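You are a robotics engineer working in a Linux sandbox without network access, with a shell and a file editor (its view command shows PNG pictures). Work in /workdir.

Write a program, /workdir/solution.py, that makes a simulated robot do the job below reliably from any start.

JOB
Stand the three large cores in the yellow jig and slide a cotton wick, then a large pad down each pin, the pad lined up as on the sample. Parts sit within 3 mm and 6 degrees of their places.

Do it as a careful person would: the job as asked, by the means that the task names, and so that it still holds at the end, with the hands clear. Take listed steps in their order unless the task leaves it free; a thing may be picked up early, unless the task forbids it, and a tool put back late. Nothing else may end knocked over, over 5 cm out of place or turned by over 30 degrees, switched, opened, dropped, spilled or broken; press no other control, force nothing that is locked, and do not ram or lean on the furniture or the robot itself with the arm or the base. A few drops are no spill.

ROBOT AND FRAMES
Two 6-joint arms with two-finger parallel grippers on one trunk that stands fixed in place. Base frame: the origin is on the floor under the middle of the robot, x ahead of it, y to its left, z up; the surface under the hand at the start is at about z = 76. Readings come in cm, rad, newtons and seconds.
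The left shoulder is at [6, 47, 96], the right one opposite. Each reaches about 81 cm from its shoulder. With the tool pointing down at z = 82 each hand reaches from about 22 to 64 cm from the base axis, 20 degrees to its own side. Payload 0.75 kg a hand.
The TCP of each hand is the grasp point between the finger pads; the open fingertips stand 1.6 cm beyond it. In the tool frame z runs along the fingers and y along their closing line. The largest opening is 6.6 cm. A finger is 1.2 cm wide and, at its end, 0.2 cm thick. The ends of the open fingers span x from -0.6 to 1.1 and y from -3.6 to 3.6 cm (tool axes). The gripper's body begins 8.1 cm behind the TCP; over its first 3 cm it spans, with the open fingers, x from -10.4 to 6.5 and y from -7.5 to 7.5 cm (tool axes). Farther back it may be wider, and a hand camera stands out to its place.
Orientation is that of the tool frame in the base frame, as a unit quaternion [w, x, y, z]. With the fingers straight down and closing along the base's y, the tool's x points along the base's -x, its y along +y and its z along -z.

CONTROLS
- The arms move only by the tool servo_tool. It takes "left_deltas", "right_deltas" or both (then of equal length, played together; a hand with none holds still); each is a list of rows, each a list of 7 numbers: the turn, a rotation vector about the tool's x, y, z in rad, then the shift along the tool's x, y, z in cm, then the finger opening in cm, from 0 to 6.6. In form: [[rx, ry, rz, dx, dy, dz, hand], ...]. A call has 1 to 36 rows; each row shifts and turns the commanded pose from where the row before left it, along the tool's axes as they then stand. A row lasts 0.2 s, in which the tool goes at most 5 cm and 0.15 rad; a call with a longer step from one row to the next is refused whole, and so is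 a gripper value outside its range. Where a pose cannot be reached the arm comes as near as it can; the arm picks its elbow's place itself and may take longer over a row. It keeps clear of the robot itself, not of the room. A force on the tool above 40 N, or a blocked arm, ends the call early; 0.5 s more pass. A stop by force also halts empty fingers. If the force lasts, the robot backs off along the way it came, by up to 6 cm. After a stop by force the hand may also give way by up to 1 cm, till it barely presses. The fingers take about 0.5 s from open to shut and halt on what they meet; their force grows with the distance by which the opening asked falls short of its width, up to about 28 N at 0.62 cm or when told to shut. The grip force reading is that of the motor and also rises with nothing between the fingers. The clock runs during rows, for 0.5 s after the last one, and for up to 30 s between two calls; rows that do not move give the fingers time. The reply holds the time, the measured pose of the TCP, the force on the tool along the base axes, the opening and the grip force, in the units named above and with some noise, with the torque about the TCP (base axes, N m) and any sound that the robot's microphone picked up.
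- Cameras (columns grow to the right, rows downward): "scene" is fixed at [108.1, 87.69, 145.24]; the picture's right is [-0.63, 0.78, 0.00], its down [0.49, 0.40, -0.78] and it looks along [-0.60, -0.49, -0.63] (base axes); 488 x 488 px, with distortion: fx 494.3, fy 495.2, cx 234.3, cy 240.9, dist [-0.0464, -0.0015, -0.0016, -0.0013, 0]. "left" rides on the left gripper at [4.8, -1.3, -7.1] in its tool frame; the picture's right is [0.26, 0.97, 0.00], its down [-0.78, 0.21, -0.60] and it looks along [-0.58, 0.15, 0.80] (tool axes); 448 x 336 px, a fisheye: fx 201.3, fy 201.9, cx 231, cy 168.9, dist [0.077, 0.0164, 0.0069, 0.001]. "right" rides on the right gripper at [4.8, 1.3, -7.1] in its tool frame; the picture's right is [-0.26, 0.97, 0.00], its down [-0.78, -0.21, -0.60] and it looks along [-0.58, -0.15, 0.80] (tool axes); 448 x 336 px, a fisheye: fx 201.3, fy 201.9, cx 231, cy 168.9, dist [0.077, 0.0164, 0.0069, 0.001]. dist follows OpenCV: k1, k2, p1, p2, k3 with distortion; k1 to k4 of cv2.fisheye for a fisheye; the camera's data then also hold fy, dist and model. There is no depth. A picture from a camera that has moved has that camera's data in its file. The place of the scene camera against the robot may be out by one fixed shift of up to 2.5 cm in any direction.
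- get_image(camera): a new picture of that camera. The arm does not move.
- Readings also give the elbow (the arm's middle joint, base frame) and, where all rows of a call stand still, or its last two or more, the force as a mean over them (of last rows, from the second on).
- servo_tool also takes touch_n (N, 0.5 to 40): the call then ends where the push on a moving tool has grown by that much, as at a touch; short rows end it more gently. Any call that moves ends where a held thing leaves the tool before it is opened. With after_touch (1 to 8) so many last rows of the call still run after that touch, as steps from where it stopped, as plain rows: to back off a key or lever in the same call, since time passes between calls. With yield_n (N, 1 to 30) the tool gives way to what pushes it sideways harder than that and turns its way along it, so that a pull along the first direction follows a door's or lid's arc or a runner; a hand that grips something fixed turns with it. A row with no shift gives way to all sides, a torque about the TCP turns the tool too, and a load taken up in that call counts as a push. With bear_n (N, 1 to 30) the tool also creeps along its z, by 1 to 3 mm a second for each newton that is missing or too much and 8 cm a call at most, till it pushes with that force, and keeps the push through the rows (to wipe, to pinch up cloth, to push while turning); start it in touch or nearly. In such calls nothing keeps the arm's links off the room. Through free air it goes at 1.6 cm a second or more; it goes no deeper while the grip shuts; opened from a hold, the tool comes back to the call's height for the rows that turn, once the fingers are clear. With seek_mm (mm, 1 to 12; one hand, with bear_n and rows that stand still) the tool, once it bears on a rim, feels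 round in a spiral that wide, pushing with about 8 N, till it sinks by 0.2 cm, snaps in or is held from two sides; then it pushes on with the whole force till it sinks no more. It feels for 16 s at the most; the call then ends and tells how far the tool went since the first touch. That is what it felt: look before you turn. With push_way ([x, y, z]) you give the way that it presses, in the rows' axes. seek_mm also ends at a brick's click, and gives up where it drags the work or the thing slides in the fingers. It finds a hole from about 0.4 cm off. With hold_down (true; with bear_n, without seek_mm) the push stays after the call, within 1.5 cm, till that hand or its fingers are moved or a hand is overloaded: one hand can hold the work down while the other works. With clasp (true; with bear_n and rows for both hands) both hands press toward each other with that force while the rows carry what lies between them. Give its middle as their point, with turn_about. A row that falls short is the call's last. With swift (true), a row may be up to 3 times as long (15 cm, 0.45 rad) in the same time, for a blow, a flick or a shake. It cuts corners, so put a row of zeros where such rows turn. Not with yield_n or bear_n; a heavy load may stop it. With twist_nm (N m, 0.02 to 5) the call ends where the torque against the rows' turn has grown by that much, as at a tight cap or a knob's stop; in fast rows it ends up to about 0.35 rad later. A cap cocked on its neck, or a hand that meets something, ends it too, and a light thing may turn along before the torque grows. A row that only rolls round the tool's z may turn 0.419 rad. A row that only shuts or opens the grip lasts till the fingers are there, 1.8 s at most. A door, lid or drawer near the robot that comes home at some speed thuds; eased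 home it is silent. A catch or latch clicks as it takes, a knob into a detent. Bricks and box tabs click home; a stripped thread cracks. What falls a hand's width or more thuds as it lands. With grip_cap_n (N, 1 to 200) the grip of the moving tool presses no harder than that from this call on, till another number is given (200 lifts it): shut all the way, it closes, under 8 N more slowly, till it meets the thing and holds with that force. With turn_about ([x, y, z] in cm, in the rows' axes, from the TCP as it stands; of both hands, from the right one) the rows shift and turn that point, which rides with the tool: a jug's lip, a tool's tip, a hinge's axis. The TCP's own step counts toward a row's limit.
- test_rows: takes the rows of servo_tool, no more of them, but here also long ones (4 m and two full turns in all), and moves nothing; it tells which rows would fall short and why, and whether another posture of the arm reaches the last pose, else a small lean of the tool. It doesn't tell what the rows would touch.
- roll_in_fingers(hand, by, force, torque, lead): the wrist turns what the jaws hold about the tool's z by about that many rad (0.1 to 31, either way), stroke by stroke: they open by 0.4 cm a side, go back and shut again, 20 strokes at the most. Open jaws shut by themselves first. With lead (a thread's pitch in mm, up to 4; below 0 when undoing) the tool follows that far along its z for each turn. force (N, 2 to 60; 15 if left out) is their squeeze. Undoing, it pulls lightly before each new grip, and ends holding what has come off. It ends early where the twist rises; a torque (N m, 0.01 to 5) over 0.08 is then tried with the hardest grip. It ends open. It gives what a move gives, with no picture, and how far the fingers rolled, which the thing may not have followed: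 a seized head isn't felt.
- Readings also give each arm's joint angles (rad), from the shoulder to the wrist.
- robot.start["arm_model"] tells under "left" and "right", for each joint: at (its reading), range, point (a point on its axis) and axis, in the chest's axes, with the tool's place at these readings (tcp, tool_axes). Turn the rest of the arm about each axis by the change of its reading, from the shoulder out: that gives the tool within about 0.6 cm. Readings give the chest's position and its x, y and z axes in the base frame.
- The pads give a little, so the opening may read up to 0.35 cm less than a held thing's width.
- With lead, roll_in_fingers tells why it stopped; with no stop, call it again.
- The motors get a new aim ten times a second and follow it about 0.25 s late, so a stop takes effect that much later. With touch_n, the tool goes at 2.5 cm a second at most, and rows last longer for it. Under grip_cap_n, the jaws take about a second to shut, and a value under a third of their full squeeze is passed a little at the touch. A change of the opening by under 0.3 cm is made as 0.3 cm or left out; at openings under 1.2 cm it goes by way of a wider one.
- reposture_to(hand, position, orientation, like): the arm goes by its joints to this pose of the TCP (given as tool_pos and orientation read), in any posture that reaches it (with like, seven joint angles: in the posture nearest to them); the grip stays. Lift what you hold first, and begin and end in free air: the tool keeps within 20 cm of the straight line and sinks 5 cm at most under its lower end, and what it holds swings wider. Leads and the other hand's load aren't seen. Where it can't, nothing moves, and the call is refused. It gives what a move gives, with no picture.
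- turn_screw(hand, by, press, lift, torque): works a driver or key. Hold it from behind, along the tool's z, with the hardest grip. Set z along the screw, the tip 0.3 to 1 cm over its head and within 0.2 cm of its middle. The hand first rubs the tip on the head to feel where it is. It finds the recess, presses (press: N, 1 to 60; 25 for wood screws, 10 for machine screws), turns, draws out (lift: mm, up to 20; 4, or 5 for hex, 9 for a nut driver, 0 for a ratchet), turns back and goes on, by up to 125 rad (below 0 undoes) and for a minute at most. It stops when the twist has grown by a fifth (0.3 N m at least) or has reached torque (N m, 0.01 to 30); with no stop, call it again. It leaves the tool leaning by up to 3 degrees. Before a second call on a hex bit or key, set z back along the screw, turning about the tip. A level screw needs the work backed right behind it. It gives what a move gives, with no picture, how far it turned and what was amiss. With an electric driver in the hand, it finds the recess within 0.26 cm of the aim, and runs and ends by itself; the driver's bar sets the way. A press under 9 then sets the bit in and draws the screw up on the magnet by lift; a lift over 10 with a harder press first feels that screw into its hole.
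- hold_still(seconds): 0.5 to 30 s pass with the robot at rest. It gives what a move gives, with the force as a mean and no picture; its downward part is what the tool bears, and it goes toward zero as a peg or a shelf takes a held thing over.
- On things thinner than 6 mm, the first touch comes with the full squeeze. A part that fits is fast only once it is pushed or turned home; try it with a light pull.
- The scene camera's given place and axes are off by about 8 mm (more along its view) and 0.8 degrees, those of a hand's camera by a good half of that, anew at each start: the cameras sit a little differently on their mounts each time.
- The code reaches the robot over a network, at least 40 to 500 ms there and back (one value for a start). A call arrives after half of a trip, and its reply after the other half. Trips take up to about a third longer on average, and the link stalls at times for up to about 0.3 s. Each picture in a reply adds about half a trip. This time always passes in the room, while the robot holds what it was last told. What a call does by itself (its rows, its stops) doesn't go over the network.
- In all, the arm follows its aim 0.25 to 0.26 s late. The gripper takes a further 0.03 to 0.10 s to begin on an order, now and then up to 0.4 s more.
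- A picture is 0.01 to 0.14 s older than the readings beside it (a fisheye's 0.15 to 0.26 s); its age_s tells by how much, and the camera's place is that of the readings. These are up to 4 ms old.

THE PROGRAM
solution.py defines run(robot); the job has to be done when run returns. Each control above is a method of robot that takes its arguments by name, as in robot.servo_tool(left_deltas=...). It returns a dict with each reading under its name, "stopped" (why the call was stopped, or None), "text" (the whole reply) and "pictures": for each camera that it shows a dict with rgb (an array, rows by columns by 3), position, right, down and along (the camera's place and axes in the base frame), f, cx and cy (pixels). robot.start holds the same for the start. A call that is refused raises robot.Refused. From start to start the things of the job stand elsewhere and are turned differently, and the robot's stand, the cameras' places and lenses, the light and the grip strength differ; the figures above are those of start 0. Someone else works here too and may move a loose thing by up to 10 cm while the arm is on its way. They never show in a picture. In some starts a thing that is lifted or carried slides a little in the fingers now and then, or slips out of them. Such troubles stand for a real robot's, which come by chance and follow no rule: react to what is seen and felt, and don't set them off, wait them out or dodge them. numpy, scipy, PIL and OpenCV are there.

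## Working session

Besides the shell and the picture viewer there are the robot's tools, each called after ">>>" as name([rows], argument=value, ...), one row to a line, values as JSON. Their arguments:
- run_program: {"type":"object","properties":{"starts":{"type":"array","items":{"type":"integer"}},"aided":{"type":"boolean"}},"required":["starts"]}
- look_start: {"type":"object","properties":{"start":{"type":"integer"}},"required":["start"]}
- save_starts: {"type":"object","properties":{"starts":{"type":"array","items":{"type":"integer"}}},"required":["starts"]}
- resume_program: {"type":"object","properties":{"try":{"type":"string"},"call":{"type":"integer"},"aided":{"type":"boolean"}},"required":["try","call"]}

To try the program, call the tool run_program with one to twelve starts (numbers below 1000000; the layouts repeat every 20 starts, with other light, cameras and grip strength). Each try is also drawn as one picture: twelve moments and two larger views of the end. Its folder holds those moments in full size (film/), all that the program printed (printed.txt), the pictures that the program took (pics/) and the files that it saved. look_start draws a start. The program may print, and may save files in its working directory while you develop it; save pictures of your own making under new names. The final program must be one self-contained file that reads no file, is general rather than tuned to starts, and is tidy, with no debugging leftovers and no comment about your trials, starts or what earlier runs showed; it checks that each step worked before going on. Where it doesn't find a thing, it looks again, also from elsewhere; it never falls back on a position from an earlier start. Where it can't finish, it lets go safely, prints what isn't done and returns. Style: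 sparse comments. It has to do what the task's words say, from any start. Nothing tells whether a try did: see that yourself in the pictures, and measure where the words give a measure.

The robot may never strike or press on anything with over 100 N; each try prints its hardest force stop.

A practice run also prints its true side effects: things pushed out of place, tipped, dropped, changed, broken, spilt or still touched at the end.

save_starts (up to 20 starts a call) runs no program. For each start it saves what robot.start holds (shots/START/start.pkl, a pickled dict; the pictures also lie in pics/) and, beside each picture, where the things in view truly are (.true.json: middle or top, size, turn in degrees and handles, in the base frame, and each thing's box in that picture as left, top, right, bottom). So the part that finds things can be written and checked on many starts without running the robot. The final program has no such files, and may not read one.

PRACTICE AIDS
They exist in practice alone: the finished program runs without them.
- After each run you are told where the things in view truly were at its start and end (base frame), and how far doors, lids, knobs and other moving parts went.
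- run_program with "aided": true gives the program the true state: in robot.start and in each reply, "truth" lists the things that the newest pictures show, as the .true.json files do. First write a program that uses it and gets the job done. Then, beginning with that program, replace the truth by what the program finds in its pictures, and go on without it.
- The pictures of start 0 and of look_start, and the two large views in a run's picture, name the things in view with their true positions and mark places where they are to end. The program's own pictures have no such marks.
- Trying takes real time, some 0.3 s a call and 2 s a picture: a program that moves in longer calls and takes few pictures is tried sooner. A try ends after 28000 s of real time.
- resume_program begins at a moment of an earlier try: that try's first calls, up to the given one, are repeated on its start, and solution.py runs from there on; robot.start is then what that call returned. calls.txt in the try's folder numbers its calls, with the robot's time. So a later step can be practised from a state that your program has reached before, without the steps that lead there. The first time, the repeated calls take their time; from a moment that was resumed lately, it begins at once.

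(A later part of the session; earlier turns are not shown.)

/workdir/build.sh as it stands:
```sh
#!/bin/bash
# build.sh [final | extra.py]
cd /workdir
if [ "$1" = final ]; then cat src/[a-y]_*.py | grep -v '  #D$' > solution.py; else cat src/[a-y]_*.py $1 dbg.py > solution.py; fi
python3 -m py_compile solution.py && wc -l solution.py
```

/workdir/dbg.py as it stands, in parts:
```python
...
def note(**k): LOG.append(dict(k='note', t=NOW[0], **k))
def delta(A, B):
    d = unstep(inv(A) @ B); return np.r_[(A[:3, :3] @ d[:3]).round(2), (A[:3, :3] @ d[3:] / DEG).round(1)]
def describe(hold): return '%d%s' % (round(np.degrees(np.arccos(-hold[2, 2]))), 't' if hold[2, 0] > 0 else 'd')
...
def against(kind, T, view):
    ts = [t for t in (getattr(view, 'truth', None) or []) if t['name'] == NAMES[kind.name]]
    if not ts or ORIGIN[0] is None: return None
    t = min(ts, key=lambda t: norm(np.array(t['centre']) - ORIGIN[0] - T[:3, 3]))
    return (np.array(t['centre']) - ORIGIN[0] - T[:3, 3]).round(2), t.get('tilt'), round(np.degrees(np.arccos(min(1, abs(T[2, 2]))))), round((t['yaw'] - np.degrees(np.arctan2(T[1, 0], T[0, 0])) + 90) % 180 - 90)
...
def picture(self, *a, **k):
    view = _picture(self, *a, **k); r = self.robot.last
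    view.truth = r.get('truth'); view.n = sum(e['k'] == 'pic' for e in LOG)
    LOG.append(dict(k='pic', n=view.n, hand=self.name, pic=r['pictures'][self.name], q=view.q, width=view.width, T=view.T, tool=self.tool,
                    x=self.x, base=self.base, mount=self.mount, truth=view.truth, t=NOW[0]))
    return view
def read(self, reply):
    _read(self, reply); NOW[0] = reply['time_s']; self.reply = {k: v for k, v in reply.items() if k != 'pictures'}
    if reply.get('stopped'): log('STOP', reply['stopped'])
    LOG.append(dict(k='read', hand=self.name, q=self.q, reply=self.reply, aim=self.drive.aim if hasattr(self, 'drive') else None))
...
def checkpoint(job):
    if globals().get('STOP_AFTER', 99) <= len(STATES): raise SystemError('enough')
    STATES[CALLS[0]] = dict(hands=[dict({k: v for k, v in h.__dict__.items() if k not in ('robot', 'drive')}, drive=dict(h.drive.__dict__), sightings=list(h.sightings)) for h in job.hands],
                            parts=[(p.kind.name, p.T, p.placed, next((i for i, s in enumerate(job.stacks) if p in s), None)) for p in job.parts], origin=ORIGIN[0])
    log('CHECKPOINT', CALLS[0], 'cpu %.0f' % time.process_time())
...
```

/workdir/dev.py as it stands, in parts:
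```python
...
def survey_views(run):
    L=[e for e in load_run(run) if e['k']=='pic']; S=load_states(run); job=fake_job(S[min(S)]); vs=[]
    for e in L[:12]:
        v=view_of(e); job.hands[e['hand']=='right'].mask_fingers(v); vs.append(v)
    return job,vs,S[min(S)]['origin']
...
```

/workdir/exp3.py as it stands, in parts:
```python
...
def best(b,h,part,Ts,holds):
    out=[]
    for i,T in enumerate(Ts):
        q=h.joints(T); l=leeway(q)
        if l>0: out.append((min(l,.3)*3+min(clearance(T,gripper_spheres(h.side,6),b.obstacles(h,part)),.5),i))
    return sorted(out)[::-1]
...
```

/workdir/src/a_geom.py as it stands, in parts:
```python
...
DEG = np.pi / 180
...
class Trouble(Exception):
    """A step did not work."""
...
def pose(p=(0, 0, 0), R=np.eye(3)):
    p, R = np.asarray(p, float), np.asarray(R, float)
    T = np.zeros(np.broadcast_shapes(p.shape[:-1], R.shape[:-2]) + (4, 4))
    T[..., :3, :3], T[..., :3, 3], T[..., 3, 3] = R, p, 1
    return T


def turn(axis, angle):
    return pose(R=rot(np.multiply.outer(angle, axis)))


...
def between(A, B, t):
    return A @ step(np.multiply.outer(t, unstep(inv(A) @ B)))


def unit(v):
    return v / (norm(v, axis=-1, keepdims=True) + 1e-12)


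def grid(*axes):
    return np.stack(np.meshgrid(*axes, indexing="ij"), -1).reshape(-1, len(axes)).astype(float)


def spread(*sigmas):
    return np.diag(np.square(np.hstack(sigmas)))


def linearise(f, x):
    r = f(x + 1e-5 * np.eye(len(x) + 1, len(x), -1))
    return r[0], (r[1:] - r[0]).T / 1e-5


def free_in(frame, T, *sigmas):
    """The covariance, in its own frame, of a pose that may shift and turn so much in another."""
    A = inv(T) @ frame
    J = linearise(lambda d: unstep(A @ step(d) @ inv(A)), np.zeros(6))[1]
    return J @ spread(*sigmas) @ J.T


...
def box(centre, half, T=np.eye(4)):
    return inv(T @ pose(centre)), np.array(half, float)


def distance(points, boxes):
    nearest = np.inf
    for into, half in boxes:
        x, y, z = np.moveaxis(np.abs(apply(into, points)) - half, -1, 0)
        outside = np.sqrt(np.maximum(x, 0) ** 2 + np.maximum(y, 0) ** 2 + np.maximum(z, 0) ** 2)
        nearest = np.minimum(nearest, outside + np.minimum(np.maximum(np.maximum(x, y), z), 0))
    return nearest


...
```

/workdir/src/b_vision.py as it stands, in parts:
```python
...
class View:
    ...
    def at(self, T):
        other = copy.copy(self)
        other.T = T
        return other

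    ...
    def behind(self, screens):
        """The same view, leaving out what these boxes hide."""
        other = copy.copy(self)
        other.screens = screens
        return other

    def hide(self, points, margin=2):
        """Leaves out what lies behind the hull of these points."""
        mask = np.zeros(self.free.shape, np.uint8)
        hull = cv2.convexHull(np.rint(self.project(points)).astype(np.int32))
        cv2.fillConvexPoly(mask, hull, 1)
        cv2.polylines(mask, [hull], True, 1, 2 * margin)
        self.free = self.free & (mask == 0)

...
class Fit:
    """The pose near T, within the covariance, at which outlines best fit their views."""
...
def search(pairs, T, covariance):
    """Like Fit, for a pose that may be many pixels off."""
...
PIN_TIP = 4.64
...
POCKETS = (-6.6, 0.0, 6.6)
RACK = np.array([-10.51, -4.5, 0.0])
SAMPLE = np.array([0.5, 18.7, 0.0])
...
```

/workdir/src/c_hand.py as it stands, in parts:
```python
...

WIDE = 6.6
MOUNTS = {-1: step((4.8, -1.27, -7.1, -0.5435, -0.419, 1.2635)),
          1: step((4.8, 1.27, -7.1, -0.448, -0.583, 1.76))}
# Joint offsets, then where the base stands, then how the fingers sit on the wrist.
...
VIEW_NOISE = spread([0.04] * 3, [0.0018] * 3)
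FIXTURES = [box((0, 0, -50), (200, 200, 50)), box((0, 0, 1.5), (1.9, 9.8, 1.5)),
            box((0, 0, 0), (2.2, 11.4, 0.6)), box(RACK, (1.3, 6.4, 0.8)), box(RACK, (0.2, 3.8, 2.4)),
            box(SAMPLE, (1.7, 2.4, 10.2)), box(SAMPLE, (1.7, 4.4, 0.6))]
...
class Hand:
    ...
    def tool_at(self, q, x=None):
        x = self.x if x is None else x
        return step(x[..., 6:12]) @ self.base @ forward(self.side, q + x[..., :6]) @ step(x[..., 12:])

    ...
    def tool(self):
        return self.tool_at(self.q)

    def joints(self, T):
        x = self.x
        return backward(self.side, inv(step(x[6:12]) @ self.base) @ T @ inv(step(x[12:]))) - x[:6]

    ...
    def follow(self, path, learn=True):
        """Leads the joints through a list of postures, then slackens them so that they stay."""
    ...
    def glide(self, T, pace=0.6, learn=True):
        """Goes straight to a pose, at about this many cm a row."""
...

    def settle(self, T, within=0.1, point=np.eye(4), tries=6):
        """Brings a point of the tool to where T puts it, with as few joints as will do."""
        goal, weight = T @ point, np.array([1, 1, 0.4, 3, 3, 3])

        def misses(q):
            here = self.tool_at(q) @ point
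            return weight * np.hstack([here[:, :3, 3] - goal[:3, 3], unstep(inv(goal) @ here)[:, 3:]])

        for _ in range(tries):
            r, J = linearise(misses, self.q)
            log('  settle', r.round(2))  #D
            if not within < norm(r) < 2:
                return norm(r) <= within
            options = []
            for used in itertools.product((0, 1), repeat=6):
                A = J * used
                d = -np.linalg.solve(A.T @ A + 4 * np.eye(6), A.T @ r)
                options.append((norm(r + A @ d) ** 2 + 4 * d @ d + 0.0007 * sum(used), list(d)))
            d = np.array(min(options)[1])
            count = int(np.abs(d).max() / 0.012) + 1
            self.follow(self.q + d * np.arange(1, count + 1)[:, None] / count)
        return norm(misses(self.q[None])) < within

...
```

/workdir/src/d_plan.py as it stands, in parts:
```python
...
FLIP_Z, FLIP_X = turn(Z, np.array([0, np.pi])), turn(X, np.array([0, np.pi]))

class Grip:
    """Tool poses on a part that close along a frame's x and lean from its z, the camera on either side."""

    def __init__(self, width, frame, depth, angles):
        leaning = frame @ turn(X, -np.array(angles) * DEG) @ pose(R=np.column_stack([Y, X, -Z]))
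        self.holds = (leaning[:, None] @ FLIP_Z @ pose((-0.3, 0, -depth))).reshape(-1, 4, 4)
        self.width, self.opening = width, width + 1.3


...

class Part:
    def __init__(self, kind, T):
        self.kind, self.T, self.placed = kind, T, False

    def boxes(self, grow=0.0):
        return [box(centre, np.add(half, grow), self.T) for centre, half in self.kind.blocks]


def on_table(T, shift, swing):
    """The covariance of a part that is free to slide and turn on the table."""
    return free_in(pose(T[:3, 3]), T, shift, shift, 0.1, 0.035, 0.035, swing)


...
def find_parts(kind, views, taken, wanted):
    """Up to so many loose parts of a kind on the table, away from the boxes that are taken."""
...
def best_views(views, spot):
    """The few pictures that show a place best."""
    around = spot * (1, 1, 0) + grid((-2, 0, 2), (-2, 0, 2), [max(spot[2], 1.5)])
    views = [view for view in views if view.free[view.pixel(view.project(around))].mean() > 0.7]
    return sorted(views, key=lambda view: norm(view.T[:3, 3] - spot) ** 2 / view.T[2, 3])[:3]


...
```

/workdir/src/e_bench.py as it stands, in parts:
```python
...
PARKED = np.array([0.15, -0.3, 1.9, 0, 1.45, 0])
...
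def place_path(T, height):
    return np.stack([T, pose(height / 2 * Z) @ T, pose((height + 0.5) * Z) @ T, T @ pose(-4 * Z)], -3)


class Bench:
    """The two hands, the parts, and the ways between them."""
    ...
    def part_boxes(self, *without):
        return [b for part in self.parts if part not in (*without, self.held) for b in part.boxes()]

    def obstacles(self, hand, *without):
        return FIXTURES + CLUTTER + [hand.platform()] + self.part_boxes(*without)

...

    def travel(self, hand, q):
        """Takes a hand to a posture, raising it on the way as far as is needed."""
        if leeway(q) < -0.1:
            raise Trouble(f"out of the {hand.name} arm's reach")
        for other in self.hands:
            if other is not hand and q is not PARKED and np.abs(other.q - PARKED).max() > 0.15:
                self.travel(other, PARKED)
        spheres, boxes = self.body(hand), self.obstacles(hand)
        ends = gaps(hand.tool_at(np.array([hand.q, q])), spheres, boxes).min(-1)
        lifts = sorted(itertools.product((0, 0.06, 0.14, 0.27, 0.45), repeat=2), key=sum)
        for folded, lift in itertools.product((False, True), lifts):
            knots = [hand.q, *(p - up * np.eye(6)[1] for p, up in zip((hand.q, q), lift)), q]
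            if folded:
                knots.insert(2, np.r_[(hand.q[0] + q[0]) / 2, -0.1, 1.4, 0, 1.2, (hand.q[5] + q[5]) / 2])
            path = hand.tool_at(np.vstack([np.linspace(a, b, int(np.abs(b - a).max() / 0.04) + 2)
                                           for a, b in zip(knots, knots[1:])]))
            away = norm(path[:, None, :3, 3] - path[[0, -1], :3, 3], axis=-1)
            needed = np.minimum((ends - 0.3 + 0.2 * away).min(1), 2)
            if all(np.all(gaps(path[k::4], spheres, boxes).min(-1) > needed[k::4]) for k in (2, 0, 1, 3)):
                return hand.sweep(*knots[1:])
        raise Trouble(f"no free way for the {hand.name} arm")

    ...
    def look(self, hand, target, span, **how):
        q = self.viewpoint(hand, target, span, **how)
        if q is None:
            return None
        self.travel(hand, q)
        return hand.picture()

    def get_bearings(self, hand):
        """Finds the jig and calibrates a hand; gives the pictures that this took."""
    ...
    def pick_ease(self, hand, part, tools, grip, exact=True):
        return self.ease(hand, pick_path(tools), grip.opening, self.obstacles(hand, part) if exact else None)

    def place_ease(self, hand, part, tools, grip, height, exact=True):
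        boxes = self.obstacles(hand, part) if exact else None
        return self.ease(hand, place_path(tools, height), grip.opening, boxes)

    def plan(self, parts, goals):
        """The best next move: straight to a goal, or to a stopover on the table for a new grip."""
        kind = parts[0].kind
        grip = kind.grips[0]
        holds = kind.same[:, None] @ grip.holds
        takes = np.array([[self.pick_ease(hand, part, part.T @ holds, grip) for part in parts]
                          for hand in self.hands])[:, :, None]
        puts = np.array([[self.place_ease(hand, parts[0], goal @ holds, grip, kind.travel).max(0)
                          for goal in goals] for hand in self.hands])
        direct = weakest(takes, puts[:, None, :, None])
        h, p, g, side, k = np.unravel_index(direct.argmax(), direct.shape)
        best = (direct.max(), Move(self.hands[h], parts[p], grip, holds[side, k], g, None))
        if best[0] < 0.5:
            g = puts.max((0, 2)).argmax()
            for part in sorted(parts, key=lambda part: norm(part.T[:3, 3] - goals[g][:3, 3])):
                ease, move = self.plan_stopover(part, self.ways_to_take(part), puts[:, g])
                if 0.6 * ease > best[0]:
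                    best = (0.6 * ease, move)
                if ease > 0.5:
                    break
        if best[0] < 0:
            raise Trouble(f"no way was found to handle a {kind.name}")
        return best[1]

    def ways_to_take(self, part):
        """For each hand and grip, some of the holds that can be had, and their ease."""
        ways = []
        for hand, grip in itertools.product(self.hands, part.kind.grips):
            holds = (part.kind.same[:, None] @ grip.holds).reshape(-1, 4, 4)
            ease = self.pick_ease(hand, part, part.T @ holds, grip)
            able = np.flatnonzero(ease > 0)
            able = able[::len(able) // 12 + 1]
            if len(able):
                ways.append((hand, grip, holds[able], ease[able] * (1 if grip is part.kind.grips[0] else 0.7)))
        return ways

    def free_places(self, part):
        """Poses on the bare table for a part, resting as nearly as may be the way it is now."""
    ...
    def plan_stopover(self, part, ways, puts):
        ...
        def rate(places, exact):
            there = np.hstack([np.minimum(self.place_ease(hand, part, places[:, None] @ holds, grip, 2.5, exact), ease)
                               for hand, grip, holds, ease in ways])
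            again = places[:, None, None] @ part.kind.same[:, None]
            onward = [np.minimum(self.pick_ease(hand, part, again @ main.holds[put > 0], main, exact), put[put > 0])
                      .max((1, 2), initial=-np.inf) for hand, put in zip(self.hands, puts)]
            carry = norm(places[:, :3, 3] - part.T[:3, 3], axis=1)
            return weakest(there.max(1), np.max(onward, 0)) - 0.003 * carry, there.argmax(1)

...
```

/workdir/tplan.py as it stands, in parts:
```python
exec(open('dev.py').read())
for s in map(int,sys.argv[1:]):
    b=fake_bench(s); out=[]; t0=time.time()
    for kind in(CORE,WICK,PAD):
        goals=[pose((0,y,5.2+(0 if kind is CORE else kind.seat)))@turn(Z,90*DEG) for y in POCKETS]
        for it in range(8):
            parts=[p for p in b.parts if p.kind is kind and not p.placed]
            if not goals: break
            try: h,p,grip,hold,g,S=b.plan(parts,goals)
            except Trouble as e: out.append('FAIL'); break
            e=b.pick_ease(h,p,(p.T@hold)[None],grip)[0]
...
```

```bash
cd /workdir && export OMP_NUM_THREADS=1 && python3 - <<'E'
p='src/d_plan.py'; s=open(p).read()
i=s.index("class Grip:"); j=s.index("class Part:")
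s=s[:i]+'''def leaning(frame, depth, angles):
    """Tool poses that close along a frame's x and lean from its z, with the camera below or above."""
    tools = frame @ turn(X, -np.array(angles) * DEG) @ pose(R=np.column_stack([Y, X, -Z]))
    return (tools[:, None] @ FLIP_Z @ pose((-0.3, 0, -depth))).reshape(-1, 4, 4)


class Grip:
    """Ways to hold a part across one width, in sets of a given merit."""

    def __init__(self, width, *sets):
        self.width, self.opening = width, width + 1.3
        self.holds = np.vstack([holds for _, holds in sets])
        self.merit = np.hstack([np.full(len(holds), merit) for merit, holds in sets])


class Kind:
    """A sort of part, with its z along the pin or the bore.

    Only the first grip is for fitting it; the others shift it out of a tight spot. Its origin
    lies `seat` above the table or the core's flange when it is home, and `foot` above its own
    lower end, which has to pass the pocket's mouth or the pin's tip at the height `mouth`.
    """

    def __init__(self, name, outline, blocks, same, grips, rests, force, seat, foot, mouth):
        self.name, self.outline, self.blocks, self.same = name, outline, blocks, same.reshape(-1, 4, 4)
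        self.grips, self.rests, self.force = grips, np.array(rests), force
        self.seat, self.foot, self.stroke = seat, foot, mouth + foot - seat
        self.spheres = np.vstack([grid(*(np.linspace(c - h, c + h, int(h * 1.5) + 2)
                                         for c, h in zip(*block)), [0]) for block in blocks])


CORE = Kind("core", core_outline, same=FLIP_Z, force=25, seat=5.25, foot=4.7, mouth=2.95,
            blocks=[((0, 0, -2.3), (1.95, 0.9, 2.3)), ((0, 0, -0.2), (2.2, 1.2, 0.2)),
                    ((0, 0, 2.3), (0.2, 0.2, 2.3))],
            grips=[Grip(4.4, (1, leaning(pose(-0.2 * Z), 0.9, range(30, 141, 5)))),
                   Grip(3.8, (0.7, leaning(pose(-3.2 * Z), 1.0, range(50, 141, 10))))],
            rests=[pose(1.25 * Z) @ turn(X, 85 * DEG) @ flip for flip in FLIP_Z])
WICK = Kind("wick", wick_outline, force=10, seat=1.8, foot=1.2, mouth=PIN_TIP,
            same=turn(Z, np.arange(0, 360, 20) * DEG)[:, None] @ FLIP_X,
            blocks=[((0, 0, 0), (0.4, 0.4, 1.2))],
            grips=[Grip(0.8, (1, leaning(pose(0.4 * Z), 1.1, (25, 32))[::2]),
                        (0.5, leaning(pose((0, 0.05, 0.2)), 1.45, (55, 62, 70))))],
            rests=[pose(0.4 * Z) @ turn(X, 90 * DEG), pose(1.2 * Z)])
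PAD = Kind("pad", pad_outline, force=12, seat=1.65, foot=1.7, mouth=PIN_TIP,
           same=FLIP_Z[:, None] @ FLIP_X, blocks=[((0, 0, 0), (2.2, 1.25, 1.7))],
           grips=[Grip(4.4, (1, leaning(pose(0.1 * Z), 0.9, range(25, 91, 5)))),
                  Grip(3.4, (0.7, leaning(turn(X, 90 * DEG) @ turn(Z, 90 * DEG), 0.9, range(0, 51, 10))))],
           rests=[pose(1.25 * Z) @ turn(X, 90 * DEG), pose(1.7 * Z)])
ORDER = (CORE, WICK, PAD)


'''+s[j:]
open(p,'w').write(s)

p='src/e_bench.py'; s=open(p).read()
s=s.replace("pose((height + 0.5) * Z) @ T","pose((height + 1) * Z) @ T")
s=s.replace("part.T @ holds, grip) for part in parts]","part.T @ holds, grip) for part in parts]")
s=s.replace("goal @ holds, grip, kind.travel).max(0)\n                          for goal in goals] for hand in self.hands])","goal @ holds, grip, kind.stroke).max(0)\n                          for goal in goals] for hand in self.hands]) * grip.merit")
s=s.replace("""            holds = (part.kind.same[:, None] @ grip.holds).reshape(-1, 4, 4)
            ease = self.pick_ease(hand, part, part.T @ holds, grip)
""","""            holds = part.kind.same[:, None] @ grip.holds
            ease = (self.pick_ease(hand, part, part.T @ holds, grip) * grip.merit).ravel()
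""")
s=s.replace("holds[able], ease[able] * (1 if grip is part.kind.grips[0] else 0.7)))","holds.reshape(-1, 4, 4)[able], ease[able]))")
s=s.replace("grip, 2.5, exact), ease)","grip, 2, exact), ease)")
open(p,'w').write(s)

p='src/c_hand.py'; s=open(p).read()
s=s.replace("FIXTURES = [box((0, 0, -50), (200, 200, 50))","FIXTURES = [box((0, 0, -50.15), (200, 200, 50))")
s=s.replace('''    def settle(self''','''    def sinking(self):
        """The shoulder's turn, and the tool's shift, for each cm that the shoulder alone lowers it."""
        shift = linearise(lambda q: self.tool_at(q)[:, :3, 3], self.q)[1][:, 1]
        return SHOULDER / -shift[2], shift / -shift[2]

    def dip(self, T, lead):
        """Goes a short way down, for the first cm by the shoulder alone, which strays least."""
        start = self.q + np.outer(np.arange(1, 4) / 3 * lead, self.sinking()[0])
        rest = self.joints(between(self.tool_at(start[-1]), T, np.arange(1, 4) / 3))
        self.follow(np.vstack([start, start[-1:], rest]), learn=False)

    def settle(self''')
s=s.replace("WIDE = 6.6\n","WIDE = 6.6\nSHOULDER = np.eye(6)[1]\n")
open(p,'w').write(s)
p='src/e_bench.py'; s=open(p).read()
s=s.replace("up * np.eye(6)[1]","up * SHOULDER")
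open(p,'w').write(s)
E
sed -i 's/kind.travel/kind.stroke/; s/5.2+/5.25+/' tplan.py
cat > src/f_job.py <<'E'

# ---------------------------------------------------------------- the job

SCREENS = [FIXTURES[1], box(SAMPLE + 5 * Z, (1.2, 2.2, 3.5))]
SEATS = [pose((0, y, CORE.seat)) @ turn(Z, 90 * DEG) for y in POCKETS]
PEGS = [pose(RACK + (0, y, 1.8)) for y in (-3.6, 0, 3.6)]
PINCH = pose((0.3, 0, 1))


def misfit(T, goal):
    """How far a part is from its goal: sideways and upward in cm, in tilt and turn in degrees."""
    d = inv(goal) @ T
    swing = np.arctan2(d[1, 0], d[0, 0]) / DEG
    return norm(d[:2, 3]), abs(d[2, 3]), np.arccos(min(abs(d[2, 2]), 1)) / DEG, abs((swing + 90) % 180 - 90)


def is_home(kind, T, goal):
    return np.all(np.less(misfit(T, goal), (0.3, 0.3, 6, 91 if kind is WICK else 4)))


class Job(Bench):
    def __init__(self, robot):
        super().__init__(robot)
        self.stacks = [[] for _ in POCKETS]
        self.move, self.gripped, self.glimpses = None, None, []

    # ------------------------------------------------------------ seeing

    def screened(self, view, part=None):
        """A view without what the other parts and the fixtures hide."""
        boxes = self.part_boxes(part) + (SCREENS if part else SCREENS[1:])
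        return view.behind(boxes + view.screens)

    def locate(self, part, views, T, covariance, method=search):
        fit = method([(self.screened(view, part), part.kind.outline) for view in views], T, covariance)
        log('  locate', part.kind.name, [v.n for v in views], 'sup %.2f n %d' % (fit.support, fit.count), 'moved', delta(T, fit.T), 'true', against(part.kind, fit.T, views[-1]))  #D
        note(what='fit', kind=part.kind.name, views=[v.n for v in views], Ts=[v.T for v in views], T=fit.T, prior=T, screens=[self.screened(v, part).screens for v in views])  #D
        return fit

    def missing(self, kind):
        return len(POCKETS) - sum(part.kind is kind for part in self.parts)

    def survey(self, views):
        """Checks the loose parts against these pictures and adds those that are missing."""
        for part in [part for part in self.parts if not part.placed and part.kind is not WICK]:
            near = best_views(views, part.T[:3, 3])
            if near:
                fit = self.locate(part, near, part.T, on_table(part.T, 0.3, 0.1), Fit)
                part.T = fit.T
                if fit.support < 0.6:
                    self.parts.remove(part)
        for peg in PEGS:
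            wick, near = Part(WICK, peg), best_views(views, peg[:3, 3])
            if near and self.missing(WICK) and np.all(distance(peg[None, :3, 3], self.part_boxes()) > 0.5):
                if self.locate(wick, near, peg, on_table(peg, 0.1, 0.01), Fit).support > 0.55:
                    self.parts.append(wick)
        screens = [b for part in self.parts if part.placed for b in part.boxes()] + SCREENS
        for kind in (CORE, PAD, WICK):
            if self.missing(kind):
                found = find_parts(kind, [view.behind(screens) for view in views],
                                   FIXTURES[1:] + self.part_boxes(), self.missing(kind))
                log(kind.name, [(round(m, 2), T[:2, 3].round(1), against(kind, T, views[0])) for m, T in found])  #D
                self.parts += [Part(kind, T) for _, T in found]

    def hunt(self, place):
        """Looks for missing parts round a place, then all over the table, then more closely."""
        for span, spots in ((20, place[:2] + grid((-4, 4), (-5, 5))), (27, grid((-11, 8), (-22, -5, 12, 28))),
                            (16, grid((-15, -5, 7), range(-26, 35, 12)))):
            if not any(self.missing(kind) for kind in ORDER):
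                return
            views = []
            for hand in sorted(self.hands, key=Bench.is_parked):
                hand.opening = WIDE
                views += [self.look(hand, (x, y, 0), span, steep=(60, 75, 88))
                          for x, y in spots if (y < 0) == (hand.side > 0)]
            if any(views):
                self.survey([view for view in views if view])

    def track(self, hand):
        """Takes a picture, and follows how the held part sits in the fingers, where it may slide."""
        view, kind = hand.picture(), self.held.kind
        if hand.width < self.move.grip.width / 2:
            raise Trouble(f"the {kind.name} has left the fingers")
        glimpse = (view.at(hand.mount), kind.outline)
        T, doubt = self.gripped
        fit = Fit([glimpse], self.in_hand, free_in(PINCH, T, [0.04] * 3, [0.02] * 3), (2, 2))
        log('  track', view.n, 'sup %.2f n %d' % (fit.support, fit.count))  #D
        if fit.support < 0.72:
            loose = free_in(PINCH, T, 0.3, 0.04, 0.3, 0.05, 0.12, 0.05)
            slid = search([glimpse], self.in_hand, loose)
            log('    slid', 'sup %.2f n %d' % (slid.support, slid.count), delta(self.in_hand, slid.T))  #D
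            if slid.support > max(0.66, fit.support + 0.2):
                T, doubt = self.gripped = self.in_hand, loose
                fit, self.in_hand, self.glimpses = slid, slid.T, []
        if fit.support > 0.5:
            self.glimpses = self.glimpses[-2:] + [glimpse]
            self.in_hand = Fit(self.glimpses, T, doubt, (2, 2), start=self.in_hand).T
        log('    in hand', self.in_hand[:3, 3].round(2), delta(T, self.in_hand), against(self.held.kind, hand.tool @ self.in_hand, view))  #D
        note(what='fit', kind=self.held.kind.name, views=[view.n], Ts=[view.T], T=hand.tool @ self.in_hand, prior=T, screens=[[]])  #D
        return view.behind(Part(kind, hand.tool @ self.in_hand).boxes(0.1))

    # ------------------------------------------------------------ handling

    def lose(self, part, why):
        self.parts.remove(part)
        raise Trouble(f"a {part.kind.name} {why}")

    def approach(self, hand, part, grip, hold):
        """Brings the open fingers round a part, looking at it on the way."""
        start, views = part.T, []
        doubt = on_table(start, *((0.25, 0.1) if part.kind is WICK else (0.5, 0.12)))
        hand.opening = grip.opening
        self.travel(hand, hand.joints(start @ hold @ pose(-7 * Z)))
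        for back in (3, 0):
            views.append(hand.picture())
            fit = self.locate(part, views, start, doubt)
            if fit.support < 0.55:
                self.lose(part, "is not where it was")
            part.T = fit.T
            if misfit(part.T, start)[0] > 0.6 and self.pick_ease(hand, part, (part.T @ hold)[None], grip) < 0:
                raise Trouble(f"a {part.kind.name} has to be taken another way")
            hand.glide(part.T @ hold @ pose(-back * Z), 0.6 + 0.2 * back)
        hand.settle(part.T @ hold, 0.12)
        fit = self.locate(part, views + [hand.picture()], part.T, doubt / 4, Fit)
        part.T = fit.T

    def clasp(self, hand, part, grip):
        T = inv(hand.tool) @ part.T
        hand.grip(0, grip_cap_n=part.kind.force)
        log('  grip', hand.width, hand.reply[hand.name + '_finger_force'], hand.force)  #D
        if abs(hand.width - grip.width + 0.1) > 0.4:
            self.lose(part, "was missed by the fingers")
        self.held, self.in_hand, self.glimpses = part, pose(-T[1, 3] * Y) @ T, []
        self.gripped = self.in_hand, free_in(PINCH, self.in_hand, 0.05, 0.03, 0.05, 0.015, 0.025, 0.015)

    def tool_for(self, T, height=0.0):
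        return T @ pose(height * T[2, :3]) @ inv(self.in_hand)

    def release(self, hand, expected, covariance):
        """Lets go, draws back, and looks how the part has come to rest."""
        part, self.held = self.held, None
        part.T = expected
        hand.grip(self.move.grip.opening)
        hand.glide(hand.tool @ pose(-4 * Z), 0.8)
        fit = self.locate(part, [hand.picture()], expected, covariance)
        if fit.support < 0.55:
            self.lose(part, "is not where it was put")
        part.T = fit.T

    def lay_down(self, hand, place):
        self.travel(hand, hand.joints(self.tool_for(place, 2.5)))
        self.track(hand)
        hand.glide(self.tool_for(place, 0.7))
        hand.glide(self.tool_for(place, -0.1), 0.3, learn=False)
        self.release(hand, place, on_table(place, 0.4, 0.12))

    def facing(self, hand, goal):
        """Of the like ways for the held part to sit at a goal, the one that suits the arm best."""
        kind = self.held.kind
        ease = self.place_ease(hand, self.held, goal @ kind.same @ inv(self.in_hand), self.move.grip, kind.stroke)
        if ease.max() < 0:
            raise Trouble(f"the {kind.name} cannot be fitted as it is held")
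        return kind.same[ease.argmax()]

    def sight(self, hand, goal, core):
        """Looks at a pocket or a pin from both sides, and gives the goal as this hand sees it."""
        kind, views = self.held.kind, []
        for side in (-1, 1):
            over = self.tool_for(goal, kind.stroke + 1.2)
            tools = pose(np.outer(side * np.arange(4 if kind is PAD else 3, -1, -1), over[:3, 1])) @ over
            ease = self.ease(hand, tools[:, None], hand.width, self.obstacles(hand))
            self.travel(hand, hand.joints(tools[np.argmax(ease > 0.15)]))
            views.append(self.track(hand))
        if core is None:
            fit = Fit([(self.screened(view), station_outline) for view in views], np.eye(4),
                      free_in(goal, np.eye(4), [0.15] * 3, [0.006] * 3), (4, 3, 2, 2))
            log('  station', 'sup %.2f n %d' % (fit.support, fit.count), delta(goal, fit.T @ goal))  #D
            return fit.T @ goal
        fit = self.locate(core, views, core.T, spread([0.15] * 3, [0.015] * 3))
        if fit.support < 0.5:
            return goal
        goal, core.T = fit.T @ inv(core.T) @ goal, fit.T
        return goal

    def height_over(self, hand, goal):
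        return (hand.tool @ self.in_hand - goal)[2, 3]

    def enter(self, hand, goal, core):
        """Gets the held part into its pocket or over its pin; gives the goal as last seen."""
        kind, gap, nominal = self.held.kind, 0.4, goal
        foot = pose(-kind.foot * np.sign(goal[2, 2]) * Z)
        for shift in (0, 0, 0.12, -0.12, 0.2, -0.2):
            goal = self.sight(hand, goal if core else nominal, core)
            # The line of sight is the least certain direction, so later tries feel along it.
            aim = pose(shift * unit((goal - hand.tool @ hand.mount)[:3, 3] * (1, 1, 0))) @ goal
            hand.glide(self.tool_for(goal, kind.stroke + gap + 0.3), 0.7)
            for _ in range(2):
                before = self.in_hand
                over = pose(-gap * hand.sinking()[1]) @ self.tool_for(aim, kind.stroke)
                hand.settle(over, 0.07 if kind is WICK else 0.1, self.in_hand @ foot, tries=8)
                self.track(hand)
                if norm((before @ foot - self.in_hand @ foot)[:3, 3]) < 0.08:
                    break
            log('  over', delta(goal @ foot, hand.tool @ self.in_hand @ foot) - np.r_[kind.stroke * Z, 0, 0, 0])  #D
            hand.dip(self.tool_for(aim, kind.stroke - 1.1), gap + 0.2)
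            log('  dipped', delta(goal @ foot, hand.tool @ self.in_hand @ foot) - np.r_[kind.stroke * Z, 0, 0, 0], hand.force)  #D
            if self.height_over(hand, goal) < kind.stroke - 0.55:
                return goal
            hand.glide(pose(1.5 * Z) @ hand.tool, 0.5, learn=False)
        raise Trouble(f"the {kind.name} does not go in")

    def slide_home(self, hand, goal):
        """Lowers the held part to its seat in stages, easing it where it catches."""
        heights, nudges = [h for h in (2.4, 1.2, -0.15) if h < self.height_over(hand, goal) - 0.4 or h < 0], []
        while heights:
            hand.glide(self.tool_for(goal, heights[0]), 0.35, learn=False)
            log('  down', heights[0], delta(goal, hand.tool @ self.in_hand), hand.force)  #D
            if self.height_over(hand, goal) < heights[0] + 0.55:
                heights.pop(0)
            elif len(nudges) < 4:
                nudges.append(0.15 * (X, -X, Y, -Y)[len(nudges)])
                hand.glide(pose(nudges[-1]) @ self.tool_for(goal, heights[0] + 0.3), 0.3, learn=False)
            else:
                return

    def fit_part(self, hand, goal, core):
        part, kind, grip = self.held, self.held.kind, self.move.grip
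        goal = self.enter(hand, goal @ self.facing(hand, goal), core)
        for retry in (True, True, False):
            hold = inv(self.in_hand)
            self.slide_home(hand, goal)
            self.release(hand, goal, spread(0.12, 0.12, 0.25, 0.03, 0.03, 0.08))
            log('  misfit', np.round(misfit(part.T, goal), 2))  #D
            if is_home(kind, part.T, goal):
                return
            if not retry or misfit(part.T, goal)[0] > 0.6:
                raise Trouble(f"a {kind.name} does not sit right")
            self.approach(hand, part, grip, hold)
            self.clasp(hand, part, grip)

    def move_one(self, kind):
        """Fits one more part of a kind, or lays one down where it can be taken better."""
        stacks = [(stack, seat) for stack, seat in zip(self.stacks, SEATS) if len(stack) == ORDER.index(kind)]
        goals = [stack[0].T @ pose(kind.seat * Z) if stack else seat for stack, seat in stacks]
        parts = [part for part in self.parts if part.kind is kind and not part.placed]
        hand, part, grip, hold, index, stopover = self.move = self.plan(parts, goals)
        log('MOVE', kind.name, hand.name, part.T[:2, 3].round(1), grip.width, describe(hold), goals[index][1, 3].round(1) if stopover is None else stopover[:2, 3].round(0))  #D
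        self.approach(hand, part, grip, hold)
        self.clasp(hand, part, grip)
        hand.glide(pose(3.5 * Z) @ hand.tool, 0.5)
        self.track(hand)
        if stopover is not None:
            return self.lay_down(hand, stopover)
        stack = stacks[index][0]
        self.fit_part(hand, goals[index], stack[0] if stack else None)
        stack.append(part)
        part.placed = True

    def recover(self):
        """Frees the hand after a step has gone wrong, and looks for what has got lost."""
        hand, part = self.move.hand, self.held
        if part is not None and hand.width > self.move.grip.width / 2:
            hand.glide(pose((part.kind.stroke + 0.5) * Z) @ hand.tool)
            places = self.free_places(part)
            ease = self.place_ease(hand, part, places @ inv(self.in_hand), self.move.grip, 2)
            self.lay_down(hand, places[(ease - 0.01 * norm(places[:, :3, 3] - hand.tool[:3, 3], axis=1)).argmax()])
        else:
            if part is not None:
                self.parts.remove(part)
            self.held = None
            hand.grip(self.move.grip.opening)
            hand.glide(hand.tool @ pose(-3 * Z))
        self.hunt(hand.tool[:3, 3])

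    def begin(self):
        self.survey([view for hand in self.hands for view in self.get_bearings(hand)])

    def work(self):
        self.begin()
        self.hunt(RACK)
        for stage, kind in enumerate(ORDER):
            while any(len(stack) == stage for stack in self.stacks):
                checkpoint(self)  #D
                try:
                    self.move_one(kind)
                except Trouble as trouble:
                    log('TROUBLE', trouble)  #D
                    self.recover()
        for hand in self.hands:
            self.travel(hand, PARKED)


def run(robot):
    Job(robot).work()
E
python3 - <<'E'
p='/workdir/src/e_bench.py'; s=open(p).read()
s=s.replace("""            if other is not hand and q is not PARKED and np.abs(other.q - PARKED).max() > 0.15:""","""            if other is not hand and q is not PARKED and not self.is_parked(other):""")
s=s.replace("""    def travel(self""","""    @staticmethod
    def is_parked(hand):
        return np.abs(hand.q - PARKED).max() < 0.15

    def travel(self""")
open(p,'w').write(s)
p='/workdir/src/a_geom.py'; s=open(p).read()
s=s.replace("    nearest = np.inf\n","    nearest = np.full(len(points), np.inf)\n")
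open(p,'w').write(s)
E
sed -i 's/len(STATES): raise/len(STATES) or NOW[0] > 1800: raise/' dbg.py
cat > t.py <<'E'
exec(open('dev.py').read())
job,vs,O=survey_views('010_start8'); job.parts=[]
log=print
job.survey(vs)
E
python3 t.py; python3 tplan.py 3 15
```

```text
  locate wick [7, 11, 1] sup 0.63 n 150 moved [ 0.06 -0.01  0.03  0.2   0.9   0.  ] true None
  locate wick [8, 1, 7] sup 0.83 n 150 moved [ 0.04 -0.    0.07  0.3   0.2   0.  ] true None
  locate wick [2, 8, 1] sup 0.78 n 150 moved [ 0.03 -0.    0.06 -0.1   0.3   0.  ] true None
   spot [-4.75 28.25] 0.72
   spot [-13.25  19.25] 0.69
   spot [ 19.25 -22.5 ] 0.56
   spot [-16.   7.] 0.56
core [(np.float64(0.93), array([-10.6,  18.4]), None), (np.float64(0.93), array([-2.7, 29.7]), None), (np.float64(0.88), array([-14. ,   7.4]), None)]
   spot [ -8. -22.] 0.69
   spot [-11.25 -31.  ] 0.65
   spot [  8.25 -26.  ] 0.63
   spot [  4.75 -18.  ] 0.57
pad [(np.float64(0.99), array([  7.6, -25.5]), None), (np.float64(0.94), array([ -7.5, -21.7]), None), (np.float64(0.9), array([  5.5, -18.1]), None)]
3 L55d0.9/1.0 (l85t1.0 -16,9) R55d1.0/1.0 (l85t1.0 -13,9) R45t0.9/0.9 | L32d1.0/1.0 R25d1.0/1.0 L32d0.8/1.0 | R60d1.0/1.0 R135d1.0/0.9 (r120t1.0 -13,6) L40t1.0/0.9 | 15s
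15 L60d1.0/1.0 (l*90d1.0 -10,9) L45t1.0/1.0 (l95d1.0 -10,18) L50d0.9/0.5 | L25d1.0/1.0 L25d1.0/1.0 L32d1.0/0.9 | L120d0.4/1.0 (r50t0.9 -16,-12) L115d1.0/0.9 (r*90d0.3 2,-18) R55t0.9/0.3 | 22s
```

```bash
cd /workdir && python3 - <<'E'
p='/workdir/src/f_job.py'; s=open(p).read()
s=s.replace("        self.stacks = [[] for _ in POCKETS]\n","        self.parts, self.stacks = [Part(WICK, peg) for peg in PEGS], [[] for _ in POCKETS]\n")
open(p,'w').write(s)
E
./build.sh
```

```text
1388 solution.py
```

>>> run_program(starts=[3,10,15], aided=true)

```text
start 3: the program ran to its end; ended at 1834 s after 880 calls; force stops 0; side effects: none; picture: runs/015_start3/film.png
truly, at the start (base frame, cm): large core middle [43.1, 29.3, 77.3], turned 83.0 degrees; cotton wick middle [38.0, -2.9, 77.8], turned -90.0 degrees; large pad middle [42.9, -19.4, 77.2], turned 56.0 degrees; large core middle [38.2, 18.5, 77.3], turned 79.0 degrees; cotton wick middle [38.0, -6.5, 77.8], turned -90.0 degrees; large pad middle [46.2, -26.2, 77.2], turned 76.0 degrees; large core middle [40.1, 9.0, 77.3], turned 80.0 degrees; cotton wick middle [38.0, -10.1, 77.8], turned -90.0 degrees; large pad middle [37.0, -27.9, 77.2], turned -14.0 degrees; bench scale tare button middle [57.4, 16.5, 77.9], slid to -0.0 (shut 0.0, open 0.2); batch card middle [61.0, 2.0, 76.1], turned -86.0 degrees; bench scale middle [66.0, 22.0, 76.9], turned -90.0 degrees; rubber stamp middle [73.0, 2.0, 79.9], turned -90.0 degrees
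truly, at the end (base frame, cm): large core middle [48.5, 4.6, 81.2], turned 90.0 degrees; cotton wick middle [48.5, 4.6, 83.1], turned -160.0 degrees; large pad middle [43.2, -19.1, 77.2], turned 53.0 degrees; large core middle [48.5, -2.0, 81.2], turned 90.0 degrees; cotton wick middle [48.5, -1.9, 83.1], turned -160.0 degrees; large pad middle [46.1, -26.3, 77.2], turned 76.0 degrees; large core middle [48.5, -8.6, 81.2], turned 90.0 degrees; cotton wick middle [48.5, -8.6, 83.1], turned 160.0 degrees; large pad middle [37.0, -28.0, 77.2], turned -13.0 degrees; sponge middle [73.0, -24.0, 77.6]; ink pad middle [73.5, -10.0, 76.8], turned -90.0 degrees; batch card middle [61.0, 2.0, 76.1], turned -86.0 degrees; rubber stamp middle [73.0, 2.0, 79.9], turned -90.0 degrees; bench scale tare button middle [57.4, 16.5, 77.9], slid to -0.0 (shut 0.0, open 0.2); vaporiser core middle [62.5, 45.9, 77.2], turned 78.0 degrees; vaporiser core middle [61.3, 55.1, 77.2], turned 97.0 degrees
truly, parts that move: bench scale tare button slides from 0 (shut) to 2 (open) mm: -0 at the start, -0 to -0 on the way, -0 at the end
Traceback (most recent call last):
  File "solution.py", line 1386, in run
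    try: _run(Spy(robot))
         ~~~~^^^^^^^^^^^^
  File "solution.py", line 1329, in run
    Job(robot).work()
    ~~~~~~~~~~~~~~~^^
  File "solution.py", line 1318, in work
    checkpoint(self)  #D
    ~~~~~~~~~~^^^^^^
  File "solution.py", line 1368, in checkpoint
    if globals().get('STOP_AFTER', 99) <= len(STATES) or NOW[0] > 1800: raise SystemError('enough')
                                                                        ^^^^^^^^^^^^^^^^^^^^^^^^^^^
SystemError: enough

start 10: the program ran to its end; ended at 1822 s after 959 calls; force stops 0; side effects: none; picture: runs/015_start10/film.png
truly, at the start (base frame, cm): large core middle [46.0, 27.7, 77.3], turned 82.0 degrees; cotton wick middle [38.0, -2.9, 77.8], turned -90.0 degrees; large pad middle [39.2, -17.9, 77.2], turned 68.0 degrees; large core middle [37.8, 19.4, 77.3], turned 70.0 degrees; cotton wick middle [38.0, -6.5, 77.8], turned -90.0 degrees; large pad middle [58.3, -15.2, 77.2], turned -143.0 degrees; large core middle [37.6, 5.7, 77.3], turned 102.0 degrees; cotton wick middle [38.0, -10.1, 77.8], turned -90.0 degrees; large pad middle [43.5, -3.3, 77.2], turned -164.0 degrees; bench scale tare button middle [57.4, 16.5, 77.9], slid to -0.0 (shut 0.0, open 0.2); batch card middle [61.0, 2.0, 76.1], turned -86.0 degrees; bench scale middle [66.0, 22.0, 76.9], turned -90.0 degrees; vaporiser core middle [60.8, 41.3, 77.2], turned -86.0 degrees; rubber stamp middle [73.0, 2.0, 79.9], turned -90.0 degrees; vaporiser core middle [62.5, 45.9, 77.2], turned 78.0 degrees
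truly, at the end (base frame, cm): large core middle [48.5, -2.0, 81.2], turned 90.0 degrees; cotton wick middle [48.5, -1.9, 83.1], turned -61.0 degrees; large pad middle [39.7, -17.6, 77.2], turned 56.0 degrees; large core middle [48.5, -8.6, 81.2], turned 90.0 degrees; cotton wick middle [48.5, 4.5, 83.1], turned -23.0 degrees; large pad middle [58.3, -15.2, 77.2], turned -143.0 degrees; large core middle [48.5, 4.5, 81.2], turned 90.0 degrees; cotton wick middle [48.5, -8.5, 83.1], turned 150.0 degrees; large pad middle [43.5, -3.3, 77.2], turned -164.0 degrees; batch card middle [61.0, 2.0, 76.1], turned -86.0 degrees; ink pad middle [73.5, -10.0, 76.8], turned -90.0 degrees; sponge middle [73.0, -24.0, 77.6]; rubber stamp middle [73.0, 2.0, 79.9], turned -90.0 degrees; bench scale tare button middle [57.4, 16.5, 77.9], slid to -0.0 (shut 0.0, open 0.2); vaporiser core middle [62.5, 45.9, 77.2], turned 78.0 degrees; vaporiser core middle [61.3, 55.1, 77.2], turned 97.0 degrees
truly, parts that move: bench scale tare button slides from 0 (shut) to 2 (open) mm: -0 at the start, -0 to -0 on the way, -0 at the end
Traceback (most recent call last):
  File "solution.py", line 1386, in run
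    try: _run(Spy(robot))
         ~~~~^^^^^^^^^^^^
  File "solution.py", line 1329, in run
    Job(robot).work()
    ~~~~~~~~~~~~~~~^^
  File "solution.py", line 1318, in work
    checkpoint(self)  #D
    ~~~~~~~~~~^^^^^^
  File "solution.py", line 1368, in checkpoint
    if globals().get('STOP_AFTER', 99) <= len(STATES) or NOW[0] > 1800: raise SystemError('enough')
                                                                        ^^^^^^^^^^^^^^^^^^^^^^^^^^^
SystemError: enough

start 15: the program ran to its end; ended at 1834 s after 800 calls; force stops 0; side effects: none; picture: runs/015_start15/film.png
truly, at the start (base frame, cm): large core middle [41.7, 34.3, 77.3], turned 102.0 degrees; cotton wick middle [43.0, 7.1, 77.8], turned -90.0 degrees; large pad middle [37.2, -4.3, 77.2], turned -36.0 degrees; large core middle [45.8, 26.6, 77.3], turned 85.0 degrees; cotton wick middle [43.0, 3.5, 77.8], turned -90.0 degrees; large pad middle [60.6, -7.9, 77.2], turned -105.0 degrees; large core middle [43.9, 17.6, 77.3], turned 64.0 degrees; cotton wick middle [43.0, -0.1, 77.8], turned -90.0 degrees; large pad middle [55.0, -11.6, 77.2], turned -96.0 degrees; bench scale tare button middle [62.4, 26.5, 77.9], slid to -0.0 (shut 0.0, open 0.2); batch card middle [66.0, 12.0, 76.1], turned -86.0 degrees; bench scale middle [71.0, 32.0, 76.9], turned -90.0 degrees; vaporiser core middle [65.8, 51.3, 77.2], turned -86.0 degrees
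truly, at the end (base frame, cm): large core middle [53.5, 14.5, 81.2], turned 90.0 degrees; cotton wick middle [53.5, 1.3, 83.1], turned -38.0 degrees; large pad middle [36.4, -4.5, 77.2], turned -35.0 degrees; large core middle [53.5, 1.3, 81.2], turned 90.0 degrees; cotton wick middle [53.5, 14.5, 83.1], turned -1.0 degrees; large pad middle [60.6, -7.9, 77.2], turned -105.0 degrees; large core middle [53.6, 7.9, 81.2], turned 90.0 degrees; cotton wick middle [53.5, 7.9, 83.1], turned -81.0 degrees; large pad middle [55.0, -11.6, 77.2], turned -96.0 degrees; batch card middle [66.0, 12.0, 76.1], turned -86.0 degrees; ink pad middle [78.5, 0.0, 76.8], turned -90.0 degrees; bench scale tare button middle [62.4, 26.5, 77.9], slid to -0.0 (shut 0.0, open 0.2); sponge middle [78.0, -14.0, 77.6]; rubber stamp middle [78.0, 12.0, 79.9], turned -90.0 degrees; vaporiser core middle [65.8, 51.3, 77.2], turned -86.0 degrees; vaporiser core middle [67.5, 55.9, 77.2], turned 78.0 degrees
truly, parts that move: bench scale tare button slides from 0 (shut) to 2 (open) mm: -0 at the start, -0 to -0 on the way, -0 at the end
Traceback (most recent call last):
  File "solution.py", line 1386, in run
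    try: _run(Spy(robot))
         ~~~~^^^^^^^^^^^^
  File "solution.py", line 1329, in run
    Job(robot).work()
    ~~~~~~~~~~~~~~~^^
  File "solution.py", line 1318, in work
    checkpoint(self)  #D
    ~~~~~~~~~~^^^^^^
  File "solution.py", line 1368, in checkpoint
    if globals().get('STOP_AFTER', 99) <= len(STATES) or NOW[0] > 1800: raise SystemError('enough')
                                                                        ^^^^^^^^^^^^^^^^^^^^^^^^^^^
SystemError: enough
```

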